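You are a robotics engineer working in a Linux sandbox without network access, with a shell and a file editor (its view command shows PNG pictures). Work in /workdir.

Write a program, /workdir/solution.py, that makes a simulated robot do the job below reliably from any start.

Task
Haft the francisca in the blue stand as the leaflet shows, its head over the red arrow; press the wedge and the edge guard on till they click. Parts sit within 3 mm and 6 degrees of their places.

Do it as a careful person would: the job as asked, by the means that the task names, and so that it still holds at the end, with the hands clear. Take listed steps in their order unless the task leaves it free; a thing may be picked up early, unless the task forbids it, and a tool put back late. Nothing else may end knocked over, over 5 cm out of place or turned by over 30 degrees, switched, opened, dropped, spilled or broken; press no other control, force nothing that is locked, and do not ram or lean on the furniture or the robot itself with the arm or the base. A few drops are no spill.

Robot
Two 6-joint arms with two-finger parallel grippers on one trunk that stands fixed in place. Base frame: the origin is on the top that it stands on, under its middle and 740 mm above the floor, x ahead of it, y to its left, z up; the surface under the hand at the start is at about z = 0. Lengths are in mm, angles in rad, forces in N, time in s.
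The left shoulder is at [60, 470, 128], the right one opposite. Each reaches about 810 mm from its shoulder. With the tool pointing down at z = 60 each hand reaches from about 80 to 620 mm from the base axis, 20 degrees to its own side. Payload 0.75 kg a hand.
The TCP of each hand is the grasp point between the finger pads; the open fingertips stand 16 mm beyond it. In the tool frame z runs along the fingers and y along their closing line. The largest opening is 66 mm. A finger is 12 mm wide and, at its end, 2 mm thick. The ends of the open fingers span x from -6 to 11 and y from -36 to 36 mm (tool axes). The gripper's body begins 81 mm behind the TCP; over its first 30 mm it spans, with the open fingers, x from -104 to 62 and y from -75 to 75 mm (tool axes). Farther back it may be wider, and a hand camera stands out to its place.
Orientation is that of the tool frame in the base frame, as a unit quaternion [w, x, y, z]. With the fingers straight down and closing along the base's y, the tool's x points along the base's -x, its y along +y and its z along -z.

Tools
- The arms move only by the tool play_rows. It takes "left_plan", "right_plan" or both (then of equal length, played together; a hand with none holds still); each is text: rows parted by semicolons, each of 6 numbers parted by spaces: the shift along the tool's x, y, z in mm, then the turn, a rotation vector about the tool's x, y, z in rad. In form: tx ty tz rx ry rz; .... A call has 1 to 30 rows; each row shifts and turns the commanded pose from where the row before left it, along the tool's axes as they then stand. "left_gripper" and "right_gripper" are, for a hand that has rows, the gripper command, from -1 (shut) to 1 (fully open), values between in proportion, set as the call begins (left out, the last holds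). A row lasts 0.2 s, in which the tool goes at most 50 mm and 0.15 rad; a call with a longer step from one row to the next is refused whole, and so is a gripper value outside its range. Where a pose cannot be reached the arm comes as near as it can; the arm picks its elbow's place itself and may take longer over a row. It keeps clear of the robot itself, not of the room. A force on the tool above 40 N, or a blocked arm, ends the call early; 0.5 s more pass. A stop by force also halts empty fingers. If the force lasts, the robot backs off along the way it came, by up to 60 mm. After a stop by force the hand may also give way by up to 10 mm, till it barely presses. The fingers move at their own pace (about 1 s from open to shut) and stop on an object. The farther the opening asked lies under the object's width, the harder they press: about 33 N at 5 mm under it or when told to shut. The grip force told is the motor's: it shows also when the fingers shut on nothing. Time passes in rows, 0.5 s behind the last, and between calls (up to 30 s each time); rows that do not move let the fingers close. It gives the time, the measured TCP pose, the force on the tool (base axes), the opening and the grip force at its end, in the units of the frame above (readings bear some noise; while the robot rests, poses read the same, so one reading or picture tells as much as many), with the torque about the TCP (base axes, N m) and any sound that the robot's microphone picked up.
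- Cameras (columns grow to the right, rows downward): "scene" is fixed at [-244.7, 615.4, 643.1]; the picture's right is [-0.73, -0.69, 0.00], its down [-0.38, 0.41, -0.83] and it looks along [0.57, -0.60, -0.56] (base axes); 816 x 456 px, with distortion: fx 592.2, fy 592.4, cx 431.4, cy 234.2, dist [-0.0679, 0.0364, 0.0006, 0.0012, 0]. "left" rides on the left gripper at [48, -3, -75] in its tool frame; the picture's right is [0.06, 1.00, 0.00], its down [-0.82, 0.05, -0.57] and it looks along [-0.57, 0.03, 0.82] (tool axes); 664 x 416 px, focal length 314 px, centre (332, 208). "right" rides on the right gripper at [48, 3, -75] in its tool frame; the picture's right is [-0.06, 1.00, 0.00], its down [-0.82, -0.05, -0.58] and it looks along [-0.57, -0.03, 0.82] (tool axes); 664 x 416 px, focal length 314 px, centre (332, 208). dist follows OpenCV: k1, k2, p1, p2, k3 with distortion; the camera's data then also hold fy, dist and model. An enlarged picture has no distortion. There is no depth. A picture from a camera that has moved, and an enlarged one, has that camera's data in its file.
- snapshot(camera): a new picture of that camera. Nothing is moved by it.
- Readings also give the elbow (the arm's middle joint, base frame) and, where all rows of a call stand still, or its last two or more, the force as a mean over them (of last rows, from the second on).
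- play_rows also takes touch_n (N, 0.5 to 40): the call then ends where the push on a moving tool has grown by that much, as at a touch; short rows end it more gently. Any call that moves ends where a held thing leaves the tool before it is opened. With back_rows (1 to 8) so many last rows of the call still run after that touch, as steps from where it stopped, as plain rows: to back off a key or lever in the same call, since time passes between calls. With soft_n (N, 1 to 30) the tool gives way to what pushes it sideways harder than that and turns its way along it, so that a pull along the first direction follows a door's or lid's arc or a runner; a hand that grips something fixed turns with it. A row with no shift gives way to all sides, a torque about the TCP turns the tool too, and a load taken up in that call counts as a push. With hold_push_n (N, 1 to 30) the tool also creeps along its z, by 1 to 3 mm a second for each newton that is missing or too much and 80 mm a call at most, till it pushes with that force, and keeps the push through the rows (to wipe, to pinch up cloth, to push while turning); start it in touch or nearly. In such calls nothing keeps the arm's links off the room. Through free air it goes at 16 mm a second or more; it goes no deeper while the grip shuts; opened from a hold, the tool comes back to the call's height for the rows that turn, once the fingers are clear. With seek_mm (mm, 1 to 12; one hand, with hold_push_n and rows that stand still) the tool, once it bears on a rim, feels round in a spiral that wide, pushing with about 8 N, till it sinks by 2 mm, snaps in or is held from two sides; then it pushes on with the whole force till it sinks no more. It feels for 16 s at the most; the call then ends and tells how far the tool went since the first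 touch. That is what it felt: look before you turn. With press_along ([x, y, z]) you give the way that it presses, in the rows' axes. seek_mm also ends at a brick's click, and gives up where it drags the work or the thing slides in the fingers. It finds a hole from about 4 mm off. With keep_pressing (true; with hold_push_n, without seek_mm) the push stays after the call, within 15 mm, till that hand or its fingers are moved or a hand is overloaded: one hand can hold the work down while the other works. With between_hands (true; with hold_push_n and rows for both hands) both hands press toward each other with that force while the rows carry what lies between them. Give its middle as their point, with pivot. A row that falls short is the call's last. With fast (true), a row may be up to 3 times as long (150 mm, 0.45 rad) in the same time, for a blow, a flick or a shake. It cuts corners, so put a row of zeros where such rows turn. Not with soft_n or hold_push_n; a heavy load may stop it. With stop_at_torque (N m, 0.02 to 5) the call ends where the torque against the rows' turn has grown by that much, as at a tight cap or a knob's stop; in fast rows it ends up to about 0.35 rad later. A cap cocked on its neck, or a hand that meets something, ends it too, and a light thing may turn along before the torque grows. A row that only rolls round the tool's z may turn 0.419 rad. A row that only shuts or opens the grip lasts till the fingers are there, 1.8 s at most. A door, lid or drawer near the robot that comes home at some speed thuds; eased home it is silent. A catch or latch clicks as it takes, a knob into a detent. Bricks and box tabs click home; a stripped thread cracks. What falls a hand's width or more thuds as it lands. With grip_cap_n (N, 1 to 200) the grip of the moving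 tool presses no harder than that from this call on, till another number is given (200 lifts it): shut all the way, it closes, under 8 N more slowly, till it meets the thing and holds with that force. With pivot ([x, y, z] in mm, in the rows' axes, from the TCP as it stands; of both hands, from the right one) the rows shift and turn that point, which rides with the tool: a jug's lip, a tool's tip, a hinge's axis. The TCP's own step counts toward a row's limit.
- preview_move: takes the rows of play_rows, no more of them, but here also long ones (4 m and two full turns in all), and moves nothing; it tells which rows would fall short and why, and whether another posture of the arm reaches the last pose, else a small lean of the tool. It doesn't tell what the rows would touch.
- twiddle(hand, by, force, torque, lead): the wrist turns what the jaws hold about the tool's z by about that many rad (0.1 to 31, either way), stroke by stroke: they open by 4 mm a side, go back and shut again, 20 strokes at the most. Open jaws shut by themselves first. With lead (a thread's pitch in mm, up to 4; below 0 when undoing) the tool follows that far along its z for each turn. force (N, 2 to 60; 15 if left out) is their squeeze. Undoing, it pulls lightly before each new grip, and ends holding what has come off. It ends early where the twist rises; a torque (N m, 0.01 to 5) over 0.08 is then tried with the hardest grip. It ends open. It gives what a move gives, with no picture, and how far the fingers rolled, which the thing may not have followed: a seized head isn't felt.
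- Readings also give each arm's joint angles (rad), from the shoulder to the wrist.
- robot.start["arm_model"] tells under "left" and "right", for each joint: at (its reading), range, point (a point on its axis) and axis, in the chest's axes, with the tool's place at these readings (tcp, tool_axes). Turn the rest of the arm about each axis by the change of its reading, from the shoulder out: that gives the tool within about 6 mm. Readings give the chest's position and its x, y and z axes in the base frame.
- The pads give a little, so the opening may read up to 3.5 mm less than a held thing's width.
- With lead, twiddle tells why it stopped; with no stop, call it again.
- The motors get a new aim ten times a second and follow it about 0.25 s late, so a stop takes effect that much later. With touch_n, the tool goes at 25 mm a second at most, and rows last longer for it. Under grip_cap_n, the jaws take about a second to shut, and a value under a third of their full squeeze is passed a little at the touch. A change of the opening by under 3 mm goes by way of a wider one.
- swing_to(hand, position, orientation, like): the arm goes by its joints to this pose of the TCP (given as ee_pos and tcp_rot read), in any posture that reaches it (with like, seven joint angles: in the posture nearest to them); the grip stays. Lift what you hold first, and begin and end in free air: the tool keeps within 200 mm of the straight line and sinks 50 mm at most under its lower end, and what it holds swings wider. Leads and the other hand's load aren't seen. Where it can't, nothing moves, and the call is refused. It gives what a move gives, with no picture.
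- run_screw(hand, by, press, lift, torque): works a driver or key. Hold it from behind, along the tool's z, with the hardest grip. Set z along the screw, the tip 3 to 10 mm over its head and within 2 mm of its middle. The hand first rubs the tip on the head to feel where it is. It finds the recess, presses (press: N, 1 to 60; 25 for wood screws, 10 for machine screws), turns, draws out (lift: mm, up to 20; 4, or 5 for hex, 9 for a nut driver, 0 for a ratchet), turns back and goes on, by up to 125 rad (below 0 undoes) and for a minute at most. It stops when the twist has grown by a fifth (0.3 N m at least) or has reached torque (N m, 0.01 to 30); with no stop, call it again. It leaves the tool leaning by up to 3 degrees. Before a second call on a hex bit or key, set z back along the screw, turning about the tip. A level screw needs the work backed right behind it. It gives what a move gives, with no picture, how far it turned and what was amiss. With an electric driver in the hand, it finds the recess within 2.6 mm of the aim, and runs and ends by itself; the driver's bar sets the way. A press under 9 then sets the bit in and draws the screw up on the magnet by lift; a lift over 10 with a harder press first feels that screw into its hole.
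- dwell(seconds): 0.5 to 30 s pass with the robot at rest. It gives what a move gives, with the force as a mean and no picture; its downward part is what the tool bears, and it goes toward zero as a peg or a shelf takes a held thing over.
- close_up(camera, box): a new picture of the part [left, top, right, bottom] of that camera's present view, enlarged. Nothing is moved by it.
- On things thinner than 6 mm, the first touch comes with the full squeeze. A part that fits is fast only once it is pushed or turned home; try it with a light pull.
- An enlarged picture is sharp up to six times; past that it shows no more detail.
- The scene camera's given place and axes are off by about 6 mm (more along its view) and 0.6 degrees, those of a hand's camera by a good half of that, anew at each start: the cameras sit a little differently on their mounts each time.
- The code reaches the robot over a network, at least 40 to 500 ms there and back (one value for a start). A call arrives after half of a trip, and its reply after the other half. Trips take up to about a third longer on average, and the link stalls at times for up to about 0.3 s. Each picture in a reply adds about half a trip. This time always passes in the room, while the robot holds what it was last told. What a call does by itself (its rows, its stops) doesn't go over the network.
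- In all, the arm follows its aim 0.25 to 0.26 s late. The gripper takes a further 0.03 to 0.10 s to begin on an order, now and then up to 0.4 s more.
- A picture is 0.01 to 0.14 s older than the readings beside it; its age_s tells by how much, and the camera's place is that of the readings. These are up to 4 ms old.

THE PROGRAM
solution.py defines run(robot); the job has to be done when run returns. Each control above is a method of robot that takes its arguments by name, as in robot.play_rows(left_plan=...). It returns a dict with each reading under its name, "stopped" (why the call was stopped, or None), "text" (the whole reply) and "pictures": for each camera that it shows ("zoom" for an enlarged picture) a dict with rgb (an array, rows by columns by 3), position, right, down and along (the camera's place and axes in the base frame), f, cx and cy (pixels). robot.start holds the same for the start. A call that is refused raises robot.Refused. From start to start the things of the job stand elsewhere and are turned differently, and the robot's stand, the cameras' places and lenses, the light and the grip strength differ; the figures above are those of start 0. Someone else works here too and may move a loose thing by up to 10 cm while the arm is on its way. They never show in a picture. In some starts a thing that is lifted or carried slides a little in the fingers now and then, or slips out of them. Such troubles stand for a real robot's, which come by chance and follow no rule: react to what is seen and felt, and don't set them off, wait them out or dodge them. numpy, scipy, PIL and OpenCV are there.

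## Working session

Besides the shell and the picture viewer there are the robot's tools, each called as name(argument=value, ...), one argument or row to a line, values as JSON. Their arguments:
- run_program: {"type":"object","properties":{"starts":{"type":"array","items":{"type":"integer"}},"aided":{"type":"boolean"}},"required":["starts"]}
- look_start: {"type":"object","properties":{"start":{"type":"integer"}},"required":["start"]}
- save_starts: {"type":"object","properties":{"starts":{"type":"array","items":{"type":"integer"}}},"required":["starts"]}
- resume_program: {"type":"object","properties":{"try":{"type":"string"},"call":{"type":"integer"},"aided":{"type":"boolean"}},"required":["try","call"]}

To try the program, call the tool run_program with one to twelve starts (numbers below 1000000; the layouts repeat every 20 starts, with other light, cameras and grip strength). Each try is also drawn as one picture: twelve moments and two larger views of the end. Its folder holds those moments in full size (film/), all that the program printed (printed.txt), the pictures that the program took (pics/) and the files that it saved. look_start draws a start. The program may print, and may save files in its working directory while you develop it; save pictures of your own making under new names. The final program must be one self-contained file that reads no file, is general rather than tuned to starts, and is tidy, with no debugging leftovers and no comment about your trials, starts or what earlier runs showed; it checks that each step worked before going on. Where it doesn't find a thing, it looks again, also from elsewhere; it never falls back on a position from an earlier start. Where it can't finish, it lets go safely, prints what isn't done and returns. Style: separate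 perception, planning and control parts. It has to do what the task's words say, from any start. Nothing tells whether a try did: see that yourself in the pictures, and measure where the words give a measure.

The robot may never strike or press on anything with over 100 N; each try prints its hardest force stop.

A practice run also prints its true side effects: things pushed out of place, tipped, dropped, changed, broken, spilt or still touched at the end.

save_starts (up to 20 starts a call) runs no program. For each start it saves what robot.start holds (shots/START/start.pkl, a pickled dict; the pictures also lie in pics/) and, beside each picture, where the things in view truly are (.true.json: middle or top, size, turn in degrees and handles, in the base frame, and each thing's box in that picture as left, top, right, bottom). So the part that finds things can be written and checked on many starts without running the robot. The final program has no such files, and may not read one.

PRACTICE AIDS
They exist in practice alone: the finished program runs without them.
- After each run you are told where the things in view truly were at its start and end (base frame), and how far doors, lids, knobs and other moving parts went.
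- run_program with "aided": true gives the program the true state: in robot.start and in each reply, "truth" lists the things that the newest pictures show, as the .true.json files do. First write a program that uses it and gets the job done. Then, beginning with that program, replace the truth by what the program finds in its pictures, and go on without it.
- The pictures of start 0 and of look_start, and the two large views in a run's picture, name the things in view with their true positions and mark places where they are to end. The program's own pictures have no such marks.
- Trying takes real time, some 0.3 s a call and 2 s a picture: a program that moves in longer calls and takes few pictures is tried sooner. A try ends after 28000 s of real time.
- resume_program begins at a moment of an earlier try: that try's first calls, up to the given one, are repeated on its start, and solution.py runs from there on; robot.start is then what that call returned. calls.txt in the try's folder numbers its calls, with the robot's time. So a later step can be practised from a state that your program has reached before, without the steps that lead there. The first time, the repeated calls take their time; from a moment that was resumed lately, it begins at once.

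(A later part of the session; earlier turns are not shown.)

```bash
cd /workdir/dev; sed -n 1,70p src/d_paint.py; cat src/g_plan.py
```

```text
# ======================================================================================
# Perception: telling the materials by their colour
# ======================================================================================

# A colour is log(red / green), log(blue / green) and log(green), each less that of the table.
# A paint covers a stretch of the first two, with a width, and a range of the third.
SHADES = [(WOOD, (-0.02, 0.04), (0.08, -0.14), 0.03, (-1.0, 1.0)),
          (WALNUT, (0.01, 0.17), (0.09, 0.04), 0.03, (-1.6, -0.15)),
          (BLUE, (-0.45, 0.53), (-0.27, 0.42), 0.035, (-1.5, 0.1)),
          (PAPER, (-0.18, 0.30), (-0.16, 0.28), 0.025, (0.1, 1.2)),
          (STEEL, (-0.24, 0.44), (-0.14, 0.30), 0.03, (-1.0, 1.0)),
          (BLACK, (-0.20, 0.38), (0.02, -0.02), 0.05, (-4.0, -1.1)),
          (BLACK, (-0.75, 0.15), (-0.35, -0.1), 0.1, (-3.0, 0.0)),
          (BRASS, (0.08, -0.42), (0.30, -1.50), 0.08, (-1.8, 0.3)),
          (BRASS, (-0.20, -0.08), (0.06, -0.50), 0.05, (0.0, 1.2)),
          (RUST, (0.24, 0.06), (0.60, -0.80), 0.055, (-2.5, 0.4)),
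          (RUST, (0.58, -0.35), (0.85, -0.65), 0.09, (-2.8, -1.0)),
          (RED, (0.58, 0.28), (1.15, 0.18), 0.08, (-2.0, 0.0)),
          (RED, (0.72, 0.05), (1.02, -0.08), 0.10, (-2.8, -0.8))]


def colours(rgb):
    red, green, blue = np.moveaxis(np.log(rgb + np.float32(4)), -1, 0)
    return np.stack([red - green, blue - green, green], -1)


def paint_chances(rgb, table):
    """For each paint and pixel, the chance that the pixel shows that paint."""
    u, v, light = np.moveaxis(colours(rgb) - np.float32(table), -1, 0)
    noise = (1.2 / (rgb[..., 1] + 4)) ** 2
    like = np.zeros((RED + 1, *u.shape), np.float32)
    for paint, (u0, v0), (u1, v1), width, (low, high) in SHADES:
        du, dv = u1 - u0, v1 - v0
        along = np.clip(((u - u0) * du + (v - v0) * dv) / (du * du + dv * dv), 0, 1)
        miss = ((u - u0 - along * du) ** 2 + (v - v0 - along * dv) ** 2) / (width ** 2 + noise)
        miss += ((light - np.clip(light, low, high)) / 0.2) ** 2
        like[paint] = np.maximum(like[paint], (1 + miss / 6) ** -4)
    return like / (like.sum(0) + 0.002)


def evidence_weights(paint):
    """How much (-1 to 1) the sight of each paint speaks for this one."""
    weights = np.float32([-1] * BLACK + [0] + [-0.2] * 3)
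    weights[paint] = 1
    weights[RUST] = {RED: 0.4, WALNUT: 0.8}.get(paint, weights[RUST])
    return weights


def paint_fill(view, part, others):
    """How well (-1 to 1) a part's paint covers what a view should show of it."""
    mesh, t = part.mesh, part.t
    sights = apply(inv(t), view.t[:3, 3]) - mesh.specks
    weights = (sights * mesh.normal[mesh.speck_faces]).sum(1) / np.linalg.norm(sights, axis=1) ** 3
    points, weights = apply(t, mesh.specks[weights > 0]), weights[weights > 0]
    weights *= view.shows(points, dict.fromkeys([part, *others]))
    return evidence_weights(part.paint) @ view.sample(view.paints, points) @ weights / max(weights.sum(), 1e-9)


def likeness(fit, part, others):
    """How well (up to about 1.3) edges and colour together bear out a part that has been fitted to some views."""
    scores = [match.support.mean() + paint_fill(match.view, part, others) / 3
              for match in fit.matches if match.body is part and match.count > 15]
    return float(np.mean(scores)) if scores else 0.0


def silhouette(shape, triangles):
    """A mask of these triangles, given in pixels."""
    mask = np.zeros(shape, np.uint8)


# ======================================================================================
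# Planning
# ======================================================================================

def finger_points():
    """Points on the finger at +y, as it stands when shut."""
    sections = [(16, -1, 8.8, 0, 1.3), (-34, -16, 19.3, 3.4, 21.7), (-49, -26, 32, 2.5, 26), (-81, -22, 25, 2.5, 26)]
    z, *limits = np.array(sections[::-1]).T
    points = []
    for at in (16, 12, 8, 3, -2, -8, -14, -21, -28, -35, -42, -49, -59, -70):
        x0, x1, y0, y1 = (np.interp(at, z, limit) for limit in limits)
        points += [(x, y, at) for x in np.linspace(x0, x1, 3 if at > -25 else 4) for y in (y0, y1)]
    return np.array(points)


FINGER_POINTS = finger_points()
LINK_POINTS = [np.vstack([solid.surface(spacing) for solid in solids])
               for solids, spacing in ((UPPER_ARM_SOLIDS[1:], 45), (FOREARM_SOLIDS, 40), (GRIPPER_SOLIDS, 19))]
PART_POINTS = {kind: np.vstack([solid.surface(10) for solid in solids]) for kind, solids in SOLIDS.items()}
FAR = 30.0


def distances(points, solids, far=FAR):
    """Each point's least distance from the solids, up to far."""
    flat = points.reshape(-1, 3)
    least = np.full(len(flat), far)
    columns, low, high = np.ascontiguousarray(flat.T), flat.min(0), flat.max(0)
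    for solid in solids:
        reach = np.abs(solid.t[:3, :3]) @ solid.half + far
        a, b = solid.t[:3, 3] - reach, solid.t[:3, 3] + reach
        if (a < high).all() and (b > low).all():
            near = np.nonzero((columns[2] < b[2]) & (columns[1] > a[1]) & (columns[1] < b[1])
                              & (columns[0] > a[0]) & (columns[0] < b[0]) & (columns[2] > a[2]))[0]
            least[near] = np.minimum(least[near], solid.distance(flat[near]))
    return least.reshape(points.shape[:-1])


def clearance(points, solids, far=FAR):
    return distances(points, solids, far).min(-1)


def hand_clearance(tools, opening, solids, fine=False):
    """The room left round a hand. In fine work a little room at the finger tips counts for more."""
    finger = FINGER_POINTS + np.multiply.outer(opening, Y / 2)[..., None, :]
    gain = np.interp(FINGER_POINTS[:, 2], [-30, 12], [1.2, 4]) if fine else 1.0
    room = np.minimum(*((distances(apply(tools, finger * [1, s, 1]), solids) * gain).min(-1) for s in (1, -1)))
    return np.minimum(room, clearance(apply(tools, LINK_POINTS[2]), solids))


def arm_clearance(side, q, opening, solids, load=None, fine=False):
    """The room left round a whole arm, with the points of its load (tool axes), in these postures."""
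    upper, fore, tool = arm_frames(side, q)
    links = np.concatenate([apply(upper, LINK_POINTS[0]), apply(fore, LINK_POINTS[1])], -2)
    room = np.minimum(hand_clearance(tool, opening, solids, fine), clearance(links, solids, FAR + 5) - 5)
    front = LINK_POINTS[2][LINK_POINTS[2][:, 2] > -150]
    if load is not None:
        room = np.minimum(room, clearance(apply(tool, load), solids))
        front = np.vstack([front, load[::4]])
    own = np.minimum(clearance(apply(inv(fore) @ tool, front), FOREARM_SOLIDS[:2]) * 3,
                     clearance(apply(inv(upper) @ tool, front), UPPER_ARM_SOLIDS))
    return np.where(joint_room(q) < 0, -FAR, np.minimum(room, own))


def line(a, b, spacing=10.0):
    """Poses on the straight way from a to b, both included."""
    turn = log_rot(a[:3, :3].T @ b[:3, :3])
    count = int(max(np.linalg.norm(b[:3, 3] - a[:3, 3]), 200 * np.linalg.norm(turn)) / spacing) + 2
    return np.array([pose(a[:3, 3] + s * (b[:3, 3] - a[:3, 3]), a[:3, :3] @ exp_rot(s * turn))
                     for s in np.linspace(0, 1, count)])


def joint_line(a, b, spacing=0.05):
    return np.linspace(a, b, int(np.abs((b - a) * [1, 1, 0.8, 0.5, 0.5, 0.4]).max() / spacing) + 2)


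def smooth(q):
    """Whether the joints follow a row of near poses without a leap or a limit."""
    return joint_room(q).min() >= 0 and np.abs(np.diff(q, axis=0)).max(initial=0) < 0.22


class Router:
    """Finds a way of one arm, in its joints, that keeps clear of the solids."""

    def __init__(self, side, opening, solids, load=None):
        self.room = functools.partial(arm_clearance, side, opening=opening, solids=solids, load=load)
        self.side, self.random = side, np.random.default_rng(0)

    def free(self, a, b):
        """Whether a leg keeps the margin, which shrinks to the room that there is at the way's ends."""
        q = joint_line(a, b)
        need = np.min([room - 1 + 60 * np.abs(q - end).max(1) for end, room in self.ends], 0)
        return bool((self.room(q) >= np.minimum(need, self.margin)).all())

    def route(self, start, goal):
        start = np.clip(start, JOINT_LOW, JOINT_HIGH)
        self.ends = list(zip((start, goal), self.room(np.array([start, goal]))))
        for self.margin in (27.0, 16.0):
            corners = [start, goal] if self.free(start, goal) else self.search(start, goal)
            if corners:
                corners = self.shorten(corners)
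                return np.vstack([joint_line(a, b) for a, b in zip(corners, corners[1:])])
        return None

    def search(self, start, goal):
        """Grows a tree from either end, at first by lifting and backing the hand, till they meet."""
        trees = [[[start]], [[goal]]]
        hints = [(k, inverse(self.side, shifted(t, up * Z - back * t[:3, 2])))
                 for up, back in ((90, 0), (40, 70), (180, 40), (0, 120), (260, 0))
                 for k, t in enumerate(forward(self.side, np.array([start, goal])))]
        for n in range(400):
            k, q = hints[n] if n < len(hints) else (n % 2, None)
            branch = trees[k][0]
            if q is None:
                branch = trees[k][self.random.integers(len(trees[k]))]
                q = branch[-1] + self.random.normal(size=6) * [0.35, 0.3, 0.35, 0.7, 0.5, 0.7]
            q = np.clip(q, JOINT_LOW, JOINT_HIGH)
            if self.room(q[None])[0] < self.margin or not self.free(branch[-1], q):
                continue
            trees[k].append(branch + [q])
            for other in sorted(trees[1 - k], key=lambda path: np.abs(path[-1] - q).sum())[:3]:
                if self.free(q, other[-1]):
                    return (trees[k][-1] + other[::-1])[::1 - 2 * k]
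        return None

    def shorten(self, corners):
        kept, i = [corners[0]], 0
        while i < len(corners) - 1:
            i = next(j for j in range(len(corners) - 1, i, -1) if j == i + 1 or self.free(corners[i], corners[j]))
            kept.append(corners[i])
        return kept
```

```bash
cd /workdir/dev; cat src/h_grasp.py src/i_search.py
```

```text
LEAST_ROOM = 2.0


def pinches(kind):
    """Where the pads may hold a part: point, closing direction, width, how deep in the jaws, cost."""
    if kind == "head":
        return ([((x, 0, 28), Y, 17.9 - 0.124 * x, deep, abs(x - 44) / 15 + (6 - deep) / 10)
                 for x in (44, 50, 56) for deep in (0, 3, 6)] + [((40, 0, 25), Z, 26, deep, 2.0) for deep in (-4, 0)])
    if kind == "wedge":
        return ([((0, 0, 37), Y, 6.3, 0, 0.0)]
                + [((0, y, 36), X, 20, deep, 1.0 - deep / 8) for y in (-4, 0, 4) for deep in (-5, 0)])
    if kind == "guard":
        return ([((x, 0, z), Y, 14.8, 0, abs(x) / 15 + z / 10) for x in (-20, 0, 20) for z in (0, 5)]
                + [((x, y, 0), Z, 27.6, 0, 2.0 + abs(x) / 15) for x in (-20, 0, 20) for y in (-4, 4)])
    a, b = MESHES[kind].high[:2] if kind != "haft" else (15, 10.9)
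    spots = {"haft": [(z, deep, abs(z - 150) / 40 + (8 - deep) / 10) for z in (90, 120, 150, 180, 228) for deep in (8, 2)],
             "ring": [(s * z, deep, cost) for z, deep, cost in ((4.3, 1, 0), (4.5, 0, 0.8), (5.8, 0, 2.5)) for s in (1, -1)],
             "collar": [(z, deep, abs(z) / 12 + (2 - deep) / 2) for z in (-9, -3, 3, 9) for deep in (2, -1)],
             "grip": [(z, deep, abs(z) / 30 + (5 - deep) / 5) for z in (-36, -18, 0, 18, 36) for deep in (5, 0)]}[kind]
    return [((0, 0, z), rot_z(turn)[:, 0], 2 * np.hypot(a * np.cos(turn), b * np.sin(turn)), deep,
             cost + 0.8 * np.sin(2 * turn) ** 2 + 0.2 * np.cos(turn) ** 2)
            for turn in np.arange(12) * 15 * DEG for z, deep, cost in spots]


@functools.cache
def grasps(kind):
    """Tool poses in a part's frame at which it can be held, with their widths and costs."""
    quarter = np.array([0, 12, 24, 34, 45, 55, 68, 80] + [37] * (kind == "ring"))
    angles = np.unique(np.r_[quarter, 180 - quarter, 180 + quarter, 360 - quarter, 90, 270] % 360) * DEG
    tools, widths, costs = [], [], []
    for point, closing, width, deep, cost in pinches(kind):
        for y in (closing, -closing):
            x = Z if abs(y[2]) < 0.9 else X
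            tools.append(pose(point, np.c_[x, y, cross(x, y)] @ rot_y(angles)) @ pose(deep * Z - PAD))
            widths += [width] * len(angles)
            costs += [cost] * len(angles)
    tools, widths, costs = np.vstack(tools), np.array(widths), np.array(costs)
    fits = hand_clearance(tools, widths + 7, SOLIDS[kind]) > 1.5
    return tools[fits], widths[fits], costs[fits]


def crowding(room):
    """The cost of working with this much room."""
    return np.where(room < LEAST_ROOM, np.inf, np.maximum(18 - room, 0) / 6 + np.maximum(6 - room, 0) * 1.5)


def awkwardness(q):
    return np.where(joint_room(q) < 0, np.inf, np.maximum(0.25 - joint_room(q), 0) * 4)


def screen(side, tools, opening, solids):
    """The cost of each tool pose taken by itself."""
    cost = awkwardness(inverse(side, tools))
    able = np.isfinite(cost)
    if able.any():
        cost[able] += crowding(hand_clearance(tools[able], opening[able], solids, True))
    return cost


def way_room(side, corners, opening, solids):
    """The least room on the tool's straight ways from corner to corner, and their cost."""
    q = inverse(side, np.vstack([line(a, b, 12) for a, b in zip(corners, corners[1:])]))
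    room = arm_clearance(side, q, opening, solids, fine=True).min() if smooth(q) else -FAR
    return room, awkwardness(q).max() + crowding(room)


class Carry:
    """A hand, its grasp of a part (as turned by one of its symmetries) and the goal: a spot, or else its seat."""

    def __init__(self, part, spot, side=None, symmetry=None, grasp=None, width=0.0):
        self.part, self.spot, self.side, self.symmetry, self.grasp, self.width = part, spot, side, symmetry, grasp, width
        self.opening, self.back, self.lean, self.cost = OPEN, 0.0, pose(), np.inf

    @property
    def gates(self):
        return self.part.gates if self.spot is None else []

    @property
    def hover(self):
        return (self.gates or [10.0])[0] + 30

    @property
    def out(self):
        """The direction from which the part comes to its goal."""
        return self.goal(1)[:3, 3] - self.goal(0)[:3, 3]

    def goal(self, short):
        """The part's pose this far short of its goal."""
        return self.part.seat(short) if self.spot is None else shifted(self.spot, short * Z)

    def tool(self, short):
        return self.goal(short) @ (self.lean if short < min(self.gates, default=0) - 15 else pose()) @ self.grasp

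    def mouth(self, t):
        """Points of the part's leading end, for a pose of it."""
        return apply(t, [(x, 0, self.part.mesh.low[2]) for x in ((-40, 40) if self.part.kind == "guard" else (0,))])

    def miss(self):
        """How far the part is short of its goal, how far its leading end is off the way there, and its turn."""
        goal, out = self.goal(0), self.out
        shifts = self.mouth(self.part.t) - self.mouth(goal)
        return shifts.mean(0) @ out, np.linalg.norm(cross(shifts, out), axis=1).max(), distance(goal, self.part.t)[1]

    def threaded(self):
        """Whether the part is so far on its tight stretch of the haft that drawing it back could pull the haft out."""
        short, off, _ = self.miss()
        return self.part.kind in ("head", *TUBES) and self.spot is None and short < self.gates[-1] - 18 and off < 10

    def pick_corners(self, start):
        tool = start @ self.grasp
        return [tool @ pose(-self.back * Z), tool, shifted(tool, (self.back + 20) * Z)]

    def place_corners(self):
        return [self.tool(self.hover), self.tool(max(min(self.gates, default=0) - 16, 0)), self.tool(0),
                self.tool(0) @ pose(-self.back * Z)]

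    def pick_room(self, start, solids):
        return way_room(self.side, self.pick_corners(start), self.opening, solids)

    def place_room(self, solids):
        return way_room(self.side, self.place_corners(), self.width + 10, solids)

    def choose_approach(self, start, solids):
        """Settles how wide the hand opens and from how far it comes. Returns the cost of the whole carry."""
        found = [(np.inf, 0.0, OPEN)]
        for self.back, cost in ((50.0, 0.0), (28.0, 1.0)):
            cost += self.place_room(solids)[1] if min(found)[0] > 3 else np.inf
            for self.opening, extra in ((self.width + 22, 0.0), (self.width + 11, 0.7)) if cost < np.inf else ():
                found.append((cost + extra + self.pick_room(start, solids)[1], self.back, self.opening))
        cost, self.back, self.opening = min(found)
        return cost

    def choose_lean(self, solids):
        """Lets a ring lean within its play where that gives the hand more room. Returns the room."""
        found = []
        for angle in (0, 2, -2, 4, -4) if self.part.kind == "ring" and self.gates else (0,):
            self.lean = pose(rot=exp_rot(self.grasp[:3, 1] * angle * DEG))
            room = self.place_room(solids)[0]
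            found.append((min(room, 12) - abs(angle) / 2, room, self.lean))
        _, room, self.lean = max(found, key=first)
        return room


def distrust(part, side, tools):
    """The cost of picking a part up much as in a carry that has failed."""
    return sum(1.5 * ((tools[..., :3, :3] * tool[:3, :3]).sum((-2, -1)) > 2.85)
               * (np.linalg.norm(tools[..., :3, 3] - tool[:3, 3], axis=-1) < 35)
               for hand, tool in part.failed_picks if hand == side)


def plan_carry(part, start, spot, solids, limit=np.inf):
    """The best hand and grasp that pick a part up at start and take it to a spot or its seat, or None."""
    (tools, widths, costs), options, blank = grasps(part.kind), [], Carry(part, spot)
    for side in HANDS:
        picks = costs + awkwardness(inverse(side, start @ tools)) + distrust(part, side, start @ tools)
        able = np.nonzero((picks < limit) & ((start @ tools)[:, 2, 2] < -0.1))[0]
        picks[able] += screen(side, start @ tools[able], widths[able] + 10, solids)
        able = able[picks[able] < limit]
        for symmetry in SYMMETRIES[part.kind]:
            holds = symmetry @ tools[able]
            cost = picks[able] + screen(side, blank.goal(0) @ holds, widths[able] + 10, solids)
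            cost += awkwardness(inverse(side, blank.goal(blank.hover) @ holds))
            options += [(c, side, symmetry, i) for c, i in zip(cost, able) if c < limit]
    best = None
    for rough, side, symmetry, i in sorted(options, key=first)[:60]:
        if best and rough > best.cost + 0.5:
            break
        carry = Carry(part, spot, side, symmetry, symmetry @ tools[i], widths[i])
        carry.cost = costs[i] + distrust(part, side, start @ tools[i]) + carry.choose_approach(start @ symmetry, solids)
        if carry.cost < (best.cost if best else limit):
            best = carry
    return best


class Planner:
    """Chooses the next thing to carry: a part to its seat, or one that is awkward or in the way to a better spot."""

    EASY = 5.5
    STAGES = {"haft": [LYING], "ring": [np.eye(3)], "grip": [np.eye(3)], "collar": [np.eye(3)],
              "head": [LYING, LYING.T], "wedge": [LYING], "guard": [np.eye(3), ON_END]}

    def __init__(self, world):
        self.world = world

    def later(self, part):
        return self.world.parts[self.world.parts.index(part) + 1:]

    def solids_at_turn(self, part, but=None):
        """The solids as they will stand when a part's turn has come."""
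        earlier = self.world.parts[:self.world.parts.index(part)]
        return (self.world.fixed_solids() + [s for p in earlier for s in p.solids(p.t if p.fitted else p.seat())]
                + [s for p in self.later(part) if p is not but for s in p.solids()])

    def direct(self, part, start=None, but=None, limit=np.inf):
        return plan_carry(part, part.t if start is None else start, None, self.solids_at_turn(part, but), limit)

    def blockers(self, part):
        """The later parts that lie on a part or on its way into its seat."""
        poses = [*shifted(part.t, np.outer(np.arange(8, 70, 8), Z)), *line(part.seat(part.gates[0] + 30), part.seat())]
        points = apply(np.array(poses), PART_POINTS[part.kind]).reshape(-1, 3)
        return [other for other in self.later(part) if other.kind not in PLACES and clearance(points, other.solids()) < 3]

    def spots(self, part, solids):
        """Some free spots of the table within easy reach, those near the part first."""
        world, grid = self.world, spread(40, 560, -440, 440, 25, 27, 45)
        room = distances(grid, solids, 110.0)
        reach = np.min([np.abs(np.linalg.norm(grid - SHOULDER[side], axis=1) - 400) for side in HANDS], 0)
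        merit = np.minimum(room, 60 + part.mesh.radius) - np.maximum(reach - 50, 0) / 2 - np.linalg.norm(grid - part.t[:3, 3], axis=1) / 30
        able = (room > 30) & (world.ground(grid) == 0) & (np.linalg.norm(grid - world.stand.t[:3, 3], axis=1) > 140)
        found = []
        for spot in grid[able][np.argsort(-merit[able])]:
            if len(found) < 8 and all(np.linalg.norm(spot - other) > 80 for other in found):
                found.append(spot * [1, 1, 0])
        return found

    def set_downs(self, part, rests):
        """Poses in which a part can be set down on the table."""
        yaws = np.array([0, 90, 45, 135, 180, 270, 225, 315])[:8 if part.kind in PLACES else 4] * DEG
        solids = [solid for solid in self.world.solids([part]) if solid is not TABLE]
        for spot, rest, yaw in itertools.product(self.spots(part, solids), rests, yaws):
            rot = rot_z(yaw) @ rest
            t = pose(spot - rot @ part.mesh.middle * [1, 1, 0] - (part.mesh.v @ rot[2]).min() * Z, rot)
            points = apply(t, PART_POINTS[part.kind])
            if clearance(points, solids) > 10 and points[:, 0].min() > -20:
                yield t

    def staging(self, part, limit=np.inf):
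        """The carry to a spot from which the part is easiest to fit, if both moves cost less than limit."""
        best, solids = None, self.world.solids([part])
        for count, spot in enumerate(self.set_downs(part, self.STAGES[part.kind])):
            carry = plan_carry(part, part.t, spot, solids, limit)
            onward = carry and self.direct(part, spot, limit=limit)
            if onward:
                best, limit = carry, max(carry.cost, onward.cost)
            if best and limit < self.EASY - 2.5 + count / 8:
                break
        return best

    def find_spot(self, carry):
        """Gives a carry a spot that suits the grasp as it is: in a steady pose, or else as the part is held."""
        part, solids = carry.part, self.world.solids([carry.part])
        steady = [rest @ symmetry[:3, :3] for rest in self.STAGES[part.kind] for symmetry in SYMMETRIES[part.kind]]
        for rests, drop in ((steady, 0), (steady, 6), ([part.t[:3, :3]], 0), (steady, 14), ([part.t[:3, :3]], 14)):
            for spot in self.set_downs(part, rests):
                carry.spot = shifted(spot, drop * Z)
                if carry.place_room(solids)[0] > 5:
                    return True
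        return False

    def choose_ring(self, part):
        """Gives the first of the rings' seats to the ring that is easier to fit there."""
        for other in self.later(part):
            if other.kind == part.kind:
                costs = [self.direct(part, t, other) for t in (part.t, other.t)]
                if costs[1] and (not costs[0] or costs[1].cost < costs[0].cost - 0.5):
                    for name in ("node", "chain", "examined", "moves"):
                        vars(part)[name], vars(other)[name] = vars(other)[name], vars(part)[name]

    def next_carry(self, part):
        """The carry that brings a part nearer to its seat, or None."""
        direct, blockers = self.direct(part), self.blockers(part)
        cost = direct.cost if direct else np.inf
        if cost < self.EASY and not blockers:
            return direct
        near = [other for other in self.later(part) if other.kind not in PLACES and other not in blockers
                and min(clearance(t[None, :3, 3], other.solids(), 200.0) for t in (part.t, part.seat())) < 160]
        blockers += [other for other in near if self.direct(part, but=other, limit=cost - 1.5)]
        for other in blockers + [part] + (near if direct is None else []):
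            carry = other.moves < 2 + 2 * (direct is None) and self.staging(other, cost - 1 if other is part else np.inf)
            if carry:
                return carry
        return direct


def camera_tools(arm, target, ranges, pitches, headings):
    """Tool poses from which a hand's camera has the target a little above the finger tips' line."""
    rots = tool_rot(*np.array(list(itertools.product(headings, pitches))).T)
    sight = arm.mount.t[:3, :3] @ unit([0, -0.2, 1])
    return np.vstack([pose(target - rots @ (arm.mount.t[:3, 3] + r * sight), rots) for r in ranges])


def viewpoints(arm, sights, solids, across=None, along=None, rise=0.0, ranges=(190, 240, 300)):
    """Tool poses for looking at some points, best first: clear, across or along a line, and from high enough."""
    target, side = np.mean(sights, 0), arm.side
    tools = camera_tools(arm, target, ranges, np.arange(35, 101, 13) * DEG, np.arange(-180, 180, 15) * DEG)
    q = inverse(side, tools)
    tools, q = tools[joint_room(q) > 0.05], q[joint_room(q) > 0.05]
    if not len(q):
        return []
    room = arm_clearance(side, q, OPEN, solids)
    tools, q, room = tools[room > 18], q[room > 18], room[room > 18]
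    if not len(q):
        return []
    eyes = (tools @ arm.mount.t)[:, :3, 3]
    rays = np.array(sights)[None] - eyes[:, None]
    between = eyes[:, None, None] + rays[:, :, None] * np.linspace(0.2, 0.85, 14)[:, None]
    spans = np.linalg.norm(target - eyes, axis=1)
    cost = 4 * (clearance(between, [solid for solid in solids if solid is not UNSEEN_THINGS]) < 3).mean(1)
    cost += (FAR - room) / 12 + spans / 300 + awkwardness(q) + 0.1 * np.abs(q - arm.posture).sum(1)
    cost += 6 * np.maximum(rise - (eyes - target)[:, 2] / spans, 0) * (rise > 0)
    for direction, weight in ((across, 3), (along, -4)):
        if direction is not None:
            cost += weight * ((target - eyes) @ unit(direction) / spans) ** 2
    return list(tools[np.argsort(cost)])


UNSEEN_THINGS, UNSEEN_LEAFLET = Solid(-100, 700, -600, 600, 0, 105), Solid(290, 700, -600, 600, 0, 275)


def watch_tools(arm, carry, solids):
    """Tool poses from which the idle hand sees a part go in: along the closing line, and a tube from above."""
    sights = [carry.mouth(carry.goal(gate)).mean(0) for gate in carry.gates]
    ghosts = [solid for tool in [*line(carry.tool(carry.hover), carry.tool(0), 60), carry.place_corners()[-1]]
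              for solid in arm_solids(carry.side, tool, OPEN / 2)]
    return viewpoints(arm, sights, solids + ghosts, along=carry.tool(0)[:3, 1], rise=0.45 * (carry.part.kind in TUBES))


def raised_tool(arm):
    """A pose above everything on the table, as straight above the tool as the joints allow."""
    home = unit((SHOULDER[arm.side] - arm.t[:3, 3]) * [1, 1, 0])
    tools = shifted(arm.t, np.outer(np.arange(0, 200, 10), home) + (335 - arm.t[2, 3]) * Z)
    return tools[np.argmax(joint_room(inverse(arm.side, tools)) > 0)]


def park_tool(side, swing=0.0):
    """A pose out of the way, high and beside the work, or swung from there about the shoulder."""
    t = pose((230, -SIDE[side] * 400, 330), tool_rot(SIDE[side] * 20 * DEG, 80 * DEG))
    return turned(t, SIDE[side] * swing * Z, SHOULDER[side])


def calibration_tools(arm, stand):
    """For each of some unlike postures, tool poses from which the stand is in view."""
    sign = SIDE[arm.side]
    return [camera_tools(arm, stand[:3, 3] + [-20, -sign * aside, 0], (350, 300, 260), [pitch * DEG],
                         sign * np.array([heading, heading + 15, heading - 15]) * DEG)
            for heading, pitch, aside in ((60, 95, 0), (15, 75, 0), (100, 65, 0), (60, 105, 170))]


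class Coverage:
    """How much each spot of the table still needs to be looked at."""

    def __init__(self, world, middle, radius):
        grid = np.array([(x, y, 20.0) for x in range(-60, 661, 30) for y in range(-570, 571, 30)])
        self.spots = grid[distances(grid, world.fixed_solids()) > 5]
        self.need = np.exp(-(np.linalg.norm(self.spots - middle, axis=1) / radius) ** 4)

    def worth(self, eyes):
        """How good a look at each spot a camera at each of these places can have."""
        rays = eyes[:, None] - self.spots
        ranges = np.linalg.norm(rays, axis=2)
        return np.clip((750 - ranges) / 300, 0, 1) * np.clip(rays[..., 2] / ranges * 2.5 - 0.8, 0, 1)

    def mark(self, view, bodies):
        self.need *= 1 - 0.85 * self.worth(view.t[None, :3, 3])[0] * view.shows(self.spots, bodies, 15)

    def tools(self, arm, solids):
        """The tool poses from which a hand's camera sees most of what is needed, and how much that is."""
        places = np.array(list(itertools.product(range(40, 541, 70), range(-490, 491, 70), (220, 300))), float)
        out = places - SHOULDER[arm.side]
        tools = np.vstack([pose(places, tool_rot(np.arctan2(out[:, 1], out[:, 0]), pitch * DEG, roll * DEG))
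                           for pitch in (70, 90, 110) for roll in (-60, 0, 60)])
        tools = tools[joint_room(inverse(arm.side, tools)) > 0.1]
        cameras = tools @ arm.mount.t
        local = apply(inv(cameras), self.spots)
        u, v = np.moveaxis(local[..., :2] / np.maximum(local[..., 2:], 1), -1, 0)
        free = (np.abs(v) < 0.58) & (np.abs(u) < np.where(v < -0.3, 0.95, 0.33 + 0.35 * v))
        gain = (free * self.worth(cameras[:, :3, 3])) @ self.need
        best = np.argsort(-gain)[:80]
        best = best[arm_clearance(arm.side, inverse(arm.side, tools[best]), OPEN, solids) > 25][:6]
        return list(tools[best]), gain[best].max(initial=0)
```

```bash
cd /workdir/dev; cat src/k_control.py src/l_survey.py
```

```text
# ======================================================================================
# Control
# ======================================================================================

class Trouble(Exception):
    """A step did not work."""


class Joints:
    """How far each soft joint's aim has to lie from the angle that is wanted of it."""

    SAG = np.array([0, 0.62, 0.6, 0.8, 0.36, 0]) * DEG / 300
    LOAD = np.array([0, 0.51, 0.5, 1.6, 1.3, 0]) * DEG / 300
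    FRICTION = np.array([0.3, 0.12, 0.17, 0.12, 0.12, 0.31]) * DEG
    WEIGHT = {"head": 1.0, "haft": 0.25}

    def __init__(self, state):
        self.state, self.bias, self.drag, self.lead = state, np.zeros(6), np.zeros(6), np.zeros(6)

    def aim(self, q, lead):
        """The aim for angles q, with lead (-1 to 1) the way in which each joint is to overcome its friction."""
        side, held = self.state.side, self.state.held
        _, fore, tool = arm_frames(side, q)
        slopes = jacobian(side, q)
        elbow, wrist = (slopes[2] + cross(slopes[3:].T, point - tool[:3, 3])[:, 2]
                        for point in (fore[:3, 3], tool[:3, 3] - HAND_LENGTH * tool[:3, 2]))
        lever = np.r_[0, 0.6 * wrist[1:3] + 0.4 * slopes[2, 1:3] + [0.35 * elbow[1], 0], slopes[2, 3:]]
        sag = self.SAG * lever + self.LOAD * slopes[2] * (self.WEIGHT.get(held.kind, 0) if held else 0)
        return q + sag + self.bias + lead * np.maximum(self.FRICTION + 0.5 * np.abs(sag) + self.drag, 0)

    def aims(self, path):
        keep = np.exp(-np.abs(path[-1] - self.state.q).max() / 0.5)
        self.bias, self.drag, at, aims = self.bias * keep, self.drag * keep, self.state.q, []
        for q in path:
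            moves = (np.abs(q - at) > 0.08 * DEG) | ((q - at) * self.lead > 0)
            self.lead, at = np.where(moves, np.sign(q - at), 0), np.where(moves, q, at)
            aims.append(self.aim(at, self.lead))
        return aims

    def learn(self, wanted):
        short = np.abs(self.lead) * np.clip(wanted - self.state.q, -DEG, DEG)
        self.bias += 0.5 * short
        self.drag += 0.3 * short * self.lead


class Arm:
    """Drives one arm so that its tool truly gets where it is sent."""

    def __init__(self, robot, world, side):
        self.robot, self.world, self.side, self.state = robot, world, side, world.arms[side]
        self.joints = Joints(self.state)
        self.aim, self.aim_known = self.joints.aim(self.state.q, 0), False

    def note(self, reply):
        self.world.update(reply)
        self.world.sounds += re.findall(r"[a-z]+", str(reply.get("heard") or ""))
        return reply

    def anchor(self):
        """Tells the robot the commanded pose outright, which a stop leaves known only roughly."""
        if not self.aim_known:
            t, q = forward(self.side, self.aim), self.aim
            x, y, z, w = Rotation.from_matrix(t[:3, :3]).as_quat()
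            with contextlib.suppress(self.robot.Refused):
                self.note(self.robot.swing_to(hand=self.side, position=t[:3, 3].tolist(), orientation=[w, x, y, z],
                                              like=[*q[:2].tolist(), 0.0, *q[2:].tolist()]))
                self.aim_known = True

    def play(self, aims, speed):
        """Sends joint aims as rows of at most this length."""
        dense = np.vstack([joint_line(a, b, 0.01)[1:] for a, b in zip([self.aim, *aims], aims)])
        tools = forward(self.side, np.vstack([self.aim, dense]))
        shifts = np.linalg.norm(np.diff(tools[:, :3, 3], axis=0), axis=1)
        turns = Rotation.from_matrix(np.swapaxes(tools[:-1, :3, :3], 1, 2) @ tools[1:, :3, :3]).magnitude()
        way = np.cumsum(np.maximum(shifts / speed, turns / min(0.11, speed / 250)))
        marks = np.unique(np.r_[np.searchsorted(way, np.arange(1, way[-1])), len(way) - 1])
        marks = np.r_[marks, marks[-1], marks[-1]]
        for k in range(0, len(marks), 30):
            q = np.vstack([self.aim, dense[marks[k:k + 30]]])
            t = forward(self.side, q)
            rows = ";".join(" ".join("%.5f" % v for v in gap(a, b)) for a, b in zip(t, t[1:]))
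            reply = self.note(self.robot.play_rows(**{self.side + "_plan": rows}))
            self.aim = q[-1]
            if reply["stopped"] or "out of reach" in reply["text"]:
                self.aim, self.aim_known = self.joints.aim(self.state.q, 0), False
                raise Trouble("the %s arm was stopped: %s" % (self.side, reply["stopped"] or "out of reach"))
            if self.state.held and self.state.width < SHUT:
                raise Trouble("the %s has slipped out of the fingers" % self.state.held.kind)

    def follow(self, tools, speed, free=True):
        """Takes the tool through true poses. In free air the joints' ways are learnt from where it ends."""
        path = self.state.calibration.joints(np.asarray(tools))
        self.play(self.joints.aims(path), speed)
        if free:
            self.joints.learn(path[-1])

    def go(self, t, speed=15.0, free=True):
        """Moves the tool straight to t."""
        self.follow(line(self.state.t, t)[1:], speed, free)

    def settle(self, t, mm=1.0, tries=3):
        """Corrects the tool's pose till it is this near to t."""
        for _ in range(tries):
            shift, turn = distance(self.state.t, t)
            if shift > mm or turn > mm * DEG:
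                self.go(t, 8.0)

    def relax(self):
        """Leaves the arm where it is, pressing on nothing."""
        self.joints.lead = np.zeros(6)
        self.play([self.joints.aim(self.state.q, 0)], 8.0)

    def grip(self, opening):
        command = float(np.clip(2 * opening / OPEN - 1, -1, 1))
        self.note(self.robot.play_rows(**{self.side + "_plan": "0 0 0 0 0 0", self.side + "_gripper": command}))

    def obstacles(self):
        return self.world.solids(but=[self.state.held]) + self.world.arms[OTHER[self.side]].solids()

    def route(self, t):
        state, held = self.state, self.state.held
        load = apply(held.node.t, PART_POINTS[held.kind]) if held else None
        return Router(self.side, state.width, self.obstacles(), load).route(state.posture, inverse(self.side, t))

    def travel(self, *goals):
        """Takes the tool to the first of the goals to which there is a clear way."""
        q = next((q for q in map(self.route, goals) if q is not None), None)
        if q is None:
            raise Trouble("the %s arm finds no clear way" % self.side)
        self.anchor()
        self.follow(forward(self.side, q[1:]), 22.0 if self.state.held else 36.0)

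    def park(self, swing=0.0):
        if distance(self.state.t, park_tool(self.side, swing))[0] > 60:
            self.travel(park_tool(self.side, swing))
        if self.state.width < OPEN - 5 and not self.state.held:
            self.grip(OPEN)


def make_room(arms, side):
    """Gets the other arm out of this one's way, if need be by parking this one first."""
    try:
        arms[OTHER[side]].park()
    except Trouble:
        arms[side].park()
        arms[OTHER[side]].park()


class Survey:
    """Moves the cameras about till the fixtures and the missing parts are found."""

    def __init__(self, world, eyes, arms):
        self.world, self.eyes, self.arms = world, eyes, arms
        self.finder, self.coverage, self.calibrated = None, None, False

    def find_fixtures(self):
        """Finds the stand and the leaflet with the scene camera, moving the arms out of its sight."""
        world, views = self.world, [self.eyes.view("scene").freeze(self.world.scene)]
        world.unknown = [UNSEEN_THINGS, UNSEEN_LEAFLET]
        for arm in self.arms.values():
            arm.anchor()
            arm.go(raised_tool(arm.state), 30.0)
        for swing in (0, -60 * DEG, 60 * DEG):
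            for arm in self.arms.values():
                arm.park(swing)
            views.append(self.eyes.view("scene").freeze(world.scene))
            if find_stand(world, views) and find_leaflet(world, views):
                world.scene.expect(world.scene.t, 1.5, 0.2)
                return
        raise Trouble("the stand or the leaflet is not to be seen")

    def explore(self):
        """Finds the fixtures, calibrates the hands on them, and finds the loose parts."""
        world = self.world
        self.find_fixtures()
        for part in world.parts:
            part.put(world.stand.t @ PLACES.get(part.kind, pose()), mm=[2, 2, 1], deg=4)
            part.known = part.kind in PLACES
        self.begin(world.stand.t[:3, 3] - 30 * X, 600)
        for side, arm in self.arms.items():
            located = 0
            for tools in calibration_tools(arm.state, world.stand.t):
                with contextlib.suppress(Trouble):
                    located += self.look(side, tools[arm_clearance(side, inverse(side, tools), OPEN, arm.obstacles()) > 25])
            if not located:
                raise Trouble("the %s hand's camera does not find the stand" % side)
        self.calibrated = True
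        self.search()

    def find_again(self, part):
        """Looks for a part that is not where it was thought to be, at first near there."""
        self.world.unknown = [UNSEEN_THINGS]
        for arm in self.arms.values():
            arm.park()
        self.begin(part.t[:3, 3] * [1, 1, 0], 220)
        self.search()

    def begin(self, middle, radius):
        self.world.unknown = [UNSEEN_THINGS]
        self.finder, self.coverage = Finder(self.world), Coverage(self.world, middle, radius)
        self.finder.wide.append(self.eyes.view("scene").freeze(self.world.scene))

    def look(self, side, tools):
        """Takes a view from the first of the tool poses that can be reached, and enlarges what it brings up."""
        make_room(self.arms, side)
        self.arms[side].travel(*tools[:4])
        view, finder = self.eyes.view(side), self.finder
        located = self.eyes.locate_hand(side, view)
        if located or self.arms[side].state.doubt < 0.8 * DEG:
            node = Node(view.t, 1.5, 0.4)
            finder.wide.append(view.freeze(node))
            self.coverage.mark(view, self.world.fixtures)
            for _, point, views in [sighting for sighting in finder.sightings() if view in sighting[2]][:6]:
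                close = [other for other in finder.close if other.inside(other.project(point)[0], 90)]
                if len(close) < 3 and all(other.chain != view.chain for other in close) and view.project(point)[1] < 520:
                    finder.close.append(self.eyes.zoom(side, point[None], 60).freeze(node))
        return located

    def next_look(self, sighting):
        """A hand and its tool poses for a new view of a sighting, or else of the table where least is known."""
        found = []
        for side, arm in self.arms.items():
            solids = self.world.solids()
            if sighting:
                _, point, views = sighting
                tools = viewpoints(arm.state, [point], solids, point - views[-1].t[:3, 3], rise=0.45, ranges=(240, 300))
                found.append((len(tools), side, tools))
            else:
                tools, gain = self.coverage.tools(arm.state, solids)
                found.append((gain, side, tools))
        return max(found, key=first)[1:]

    def search(self):
        world, missing, visited = self.world, self.finder.missing(), []
        for count in range(24):
            left = self.finder.solve()
            if not self.finder.missing():
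                break
            if count in (6, 15):
                self.coverage = Coverage(world, world.stand.t[:3, 3], 900)
            left = [s for s in left if sum(np.linalg.norm(s[1] - point) < 30 for point in visited) < 2 and count % 3 < 2]
            visited += [point for _, point, _ in left[:1]]
            with contextlib.suppress(Trouble):
                self.look(*self.next_look(left[0] if left else None))
        else:
            raise Trouble("cannot find the " + " and the ".join(part.kind for part in self.finder.missing()))
        for part in missing:
            lay_flat(world, part)
        world.unknown, self.finder = [], None
```

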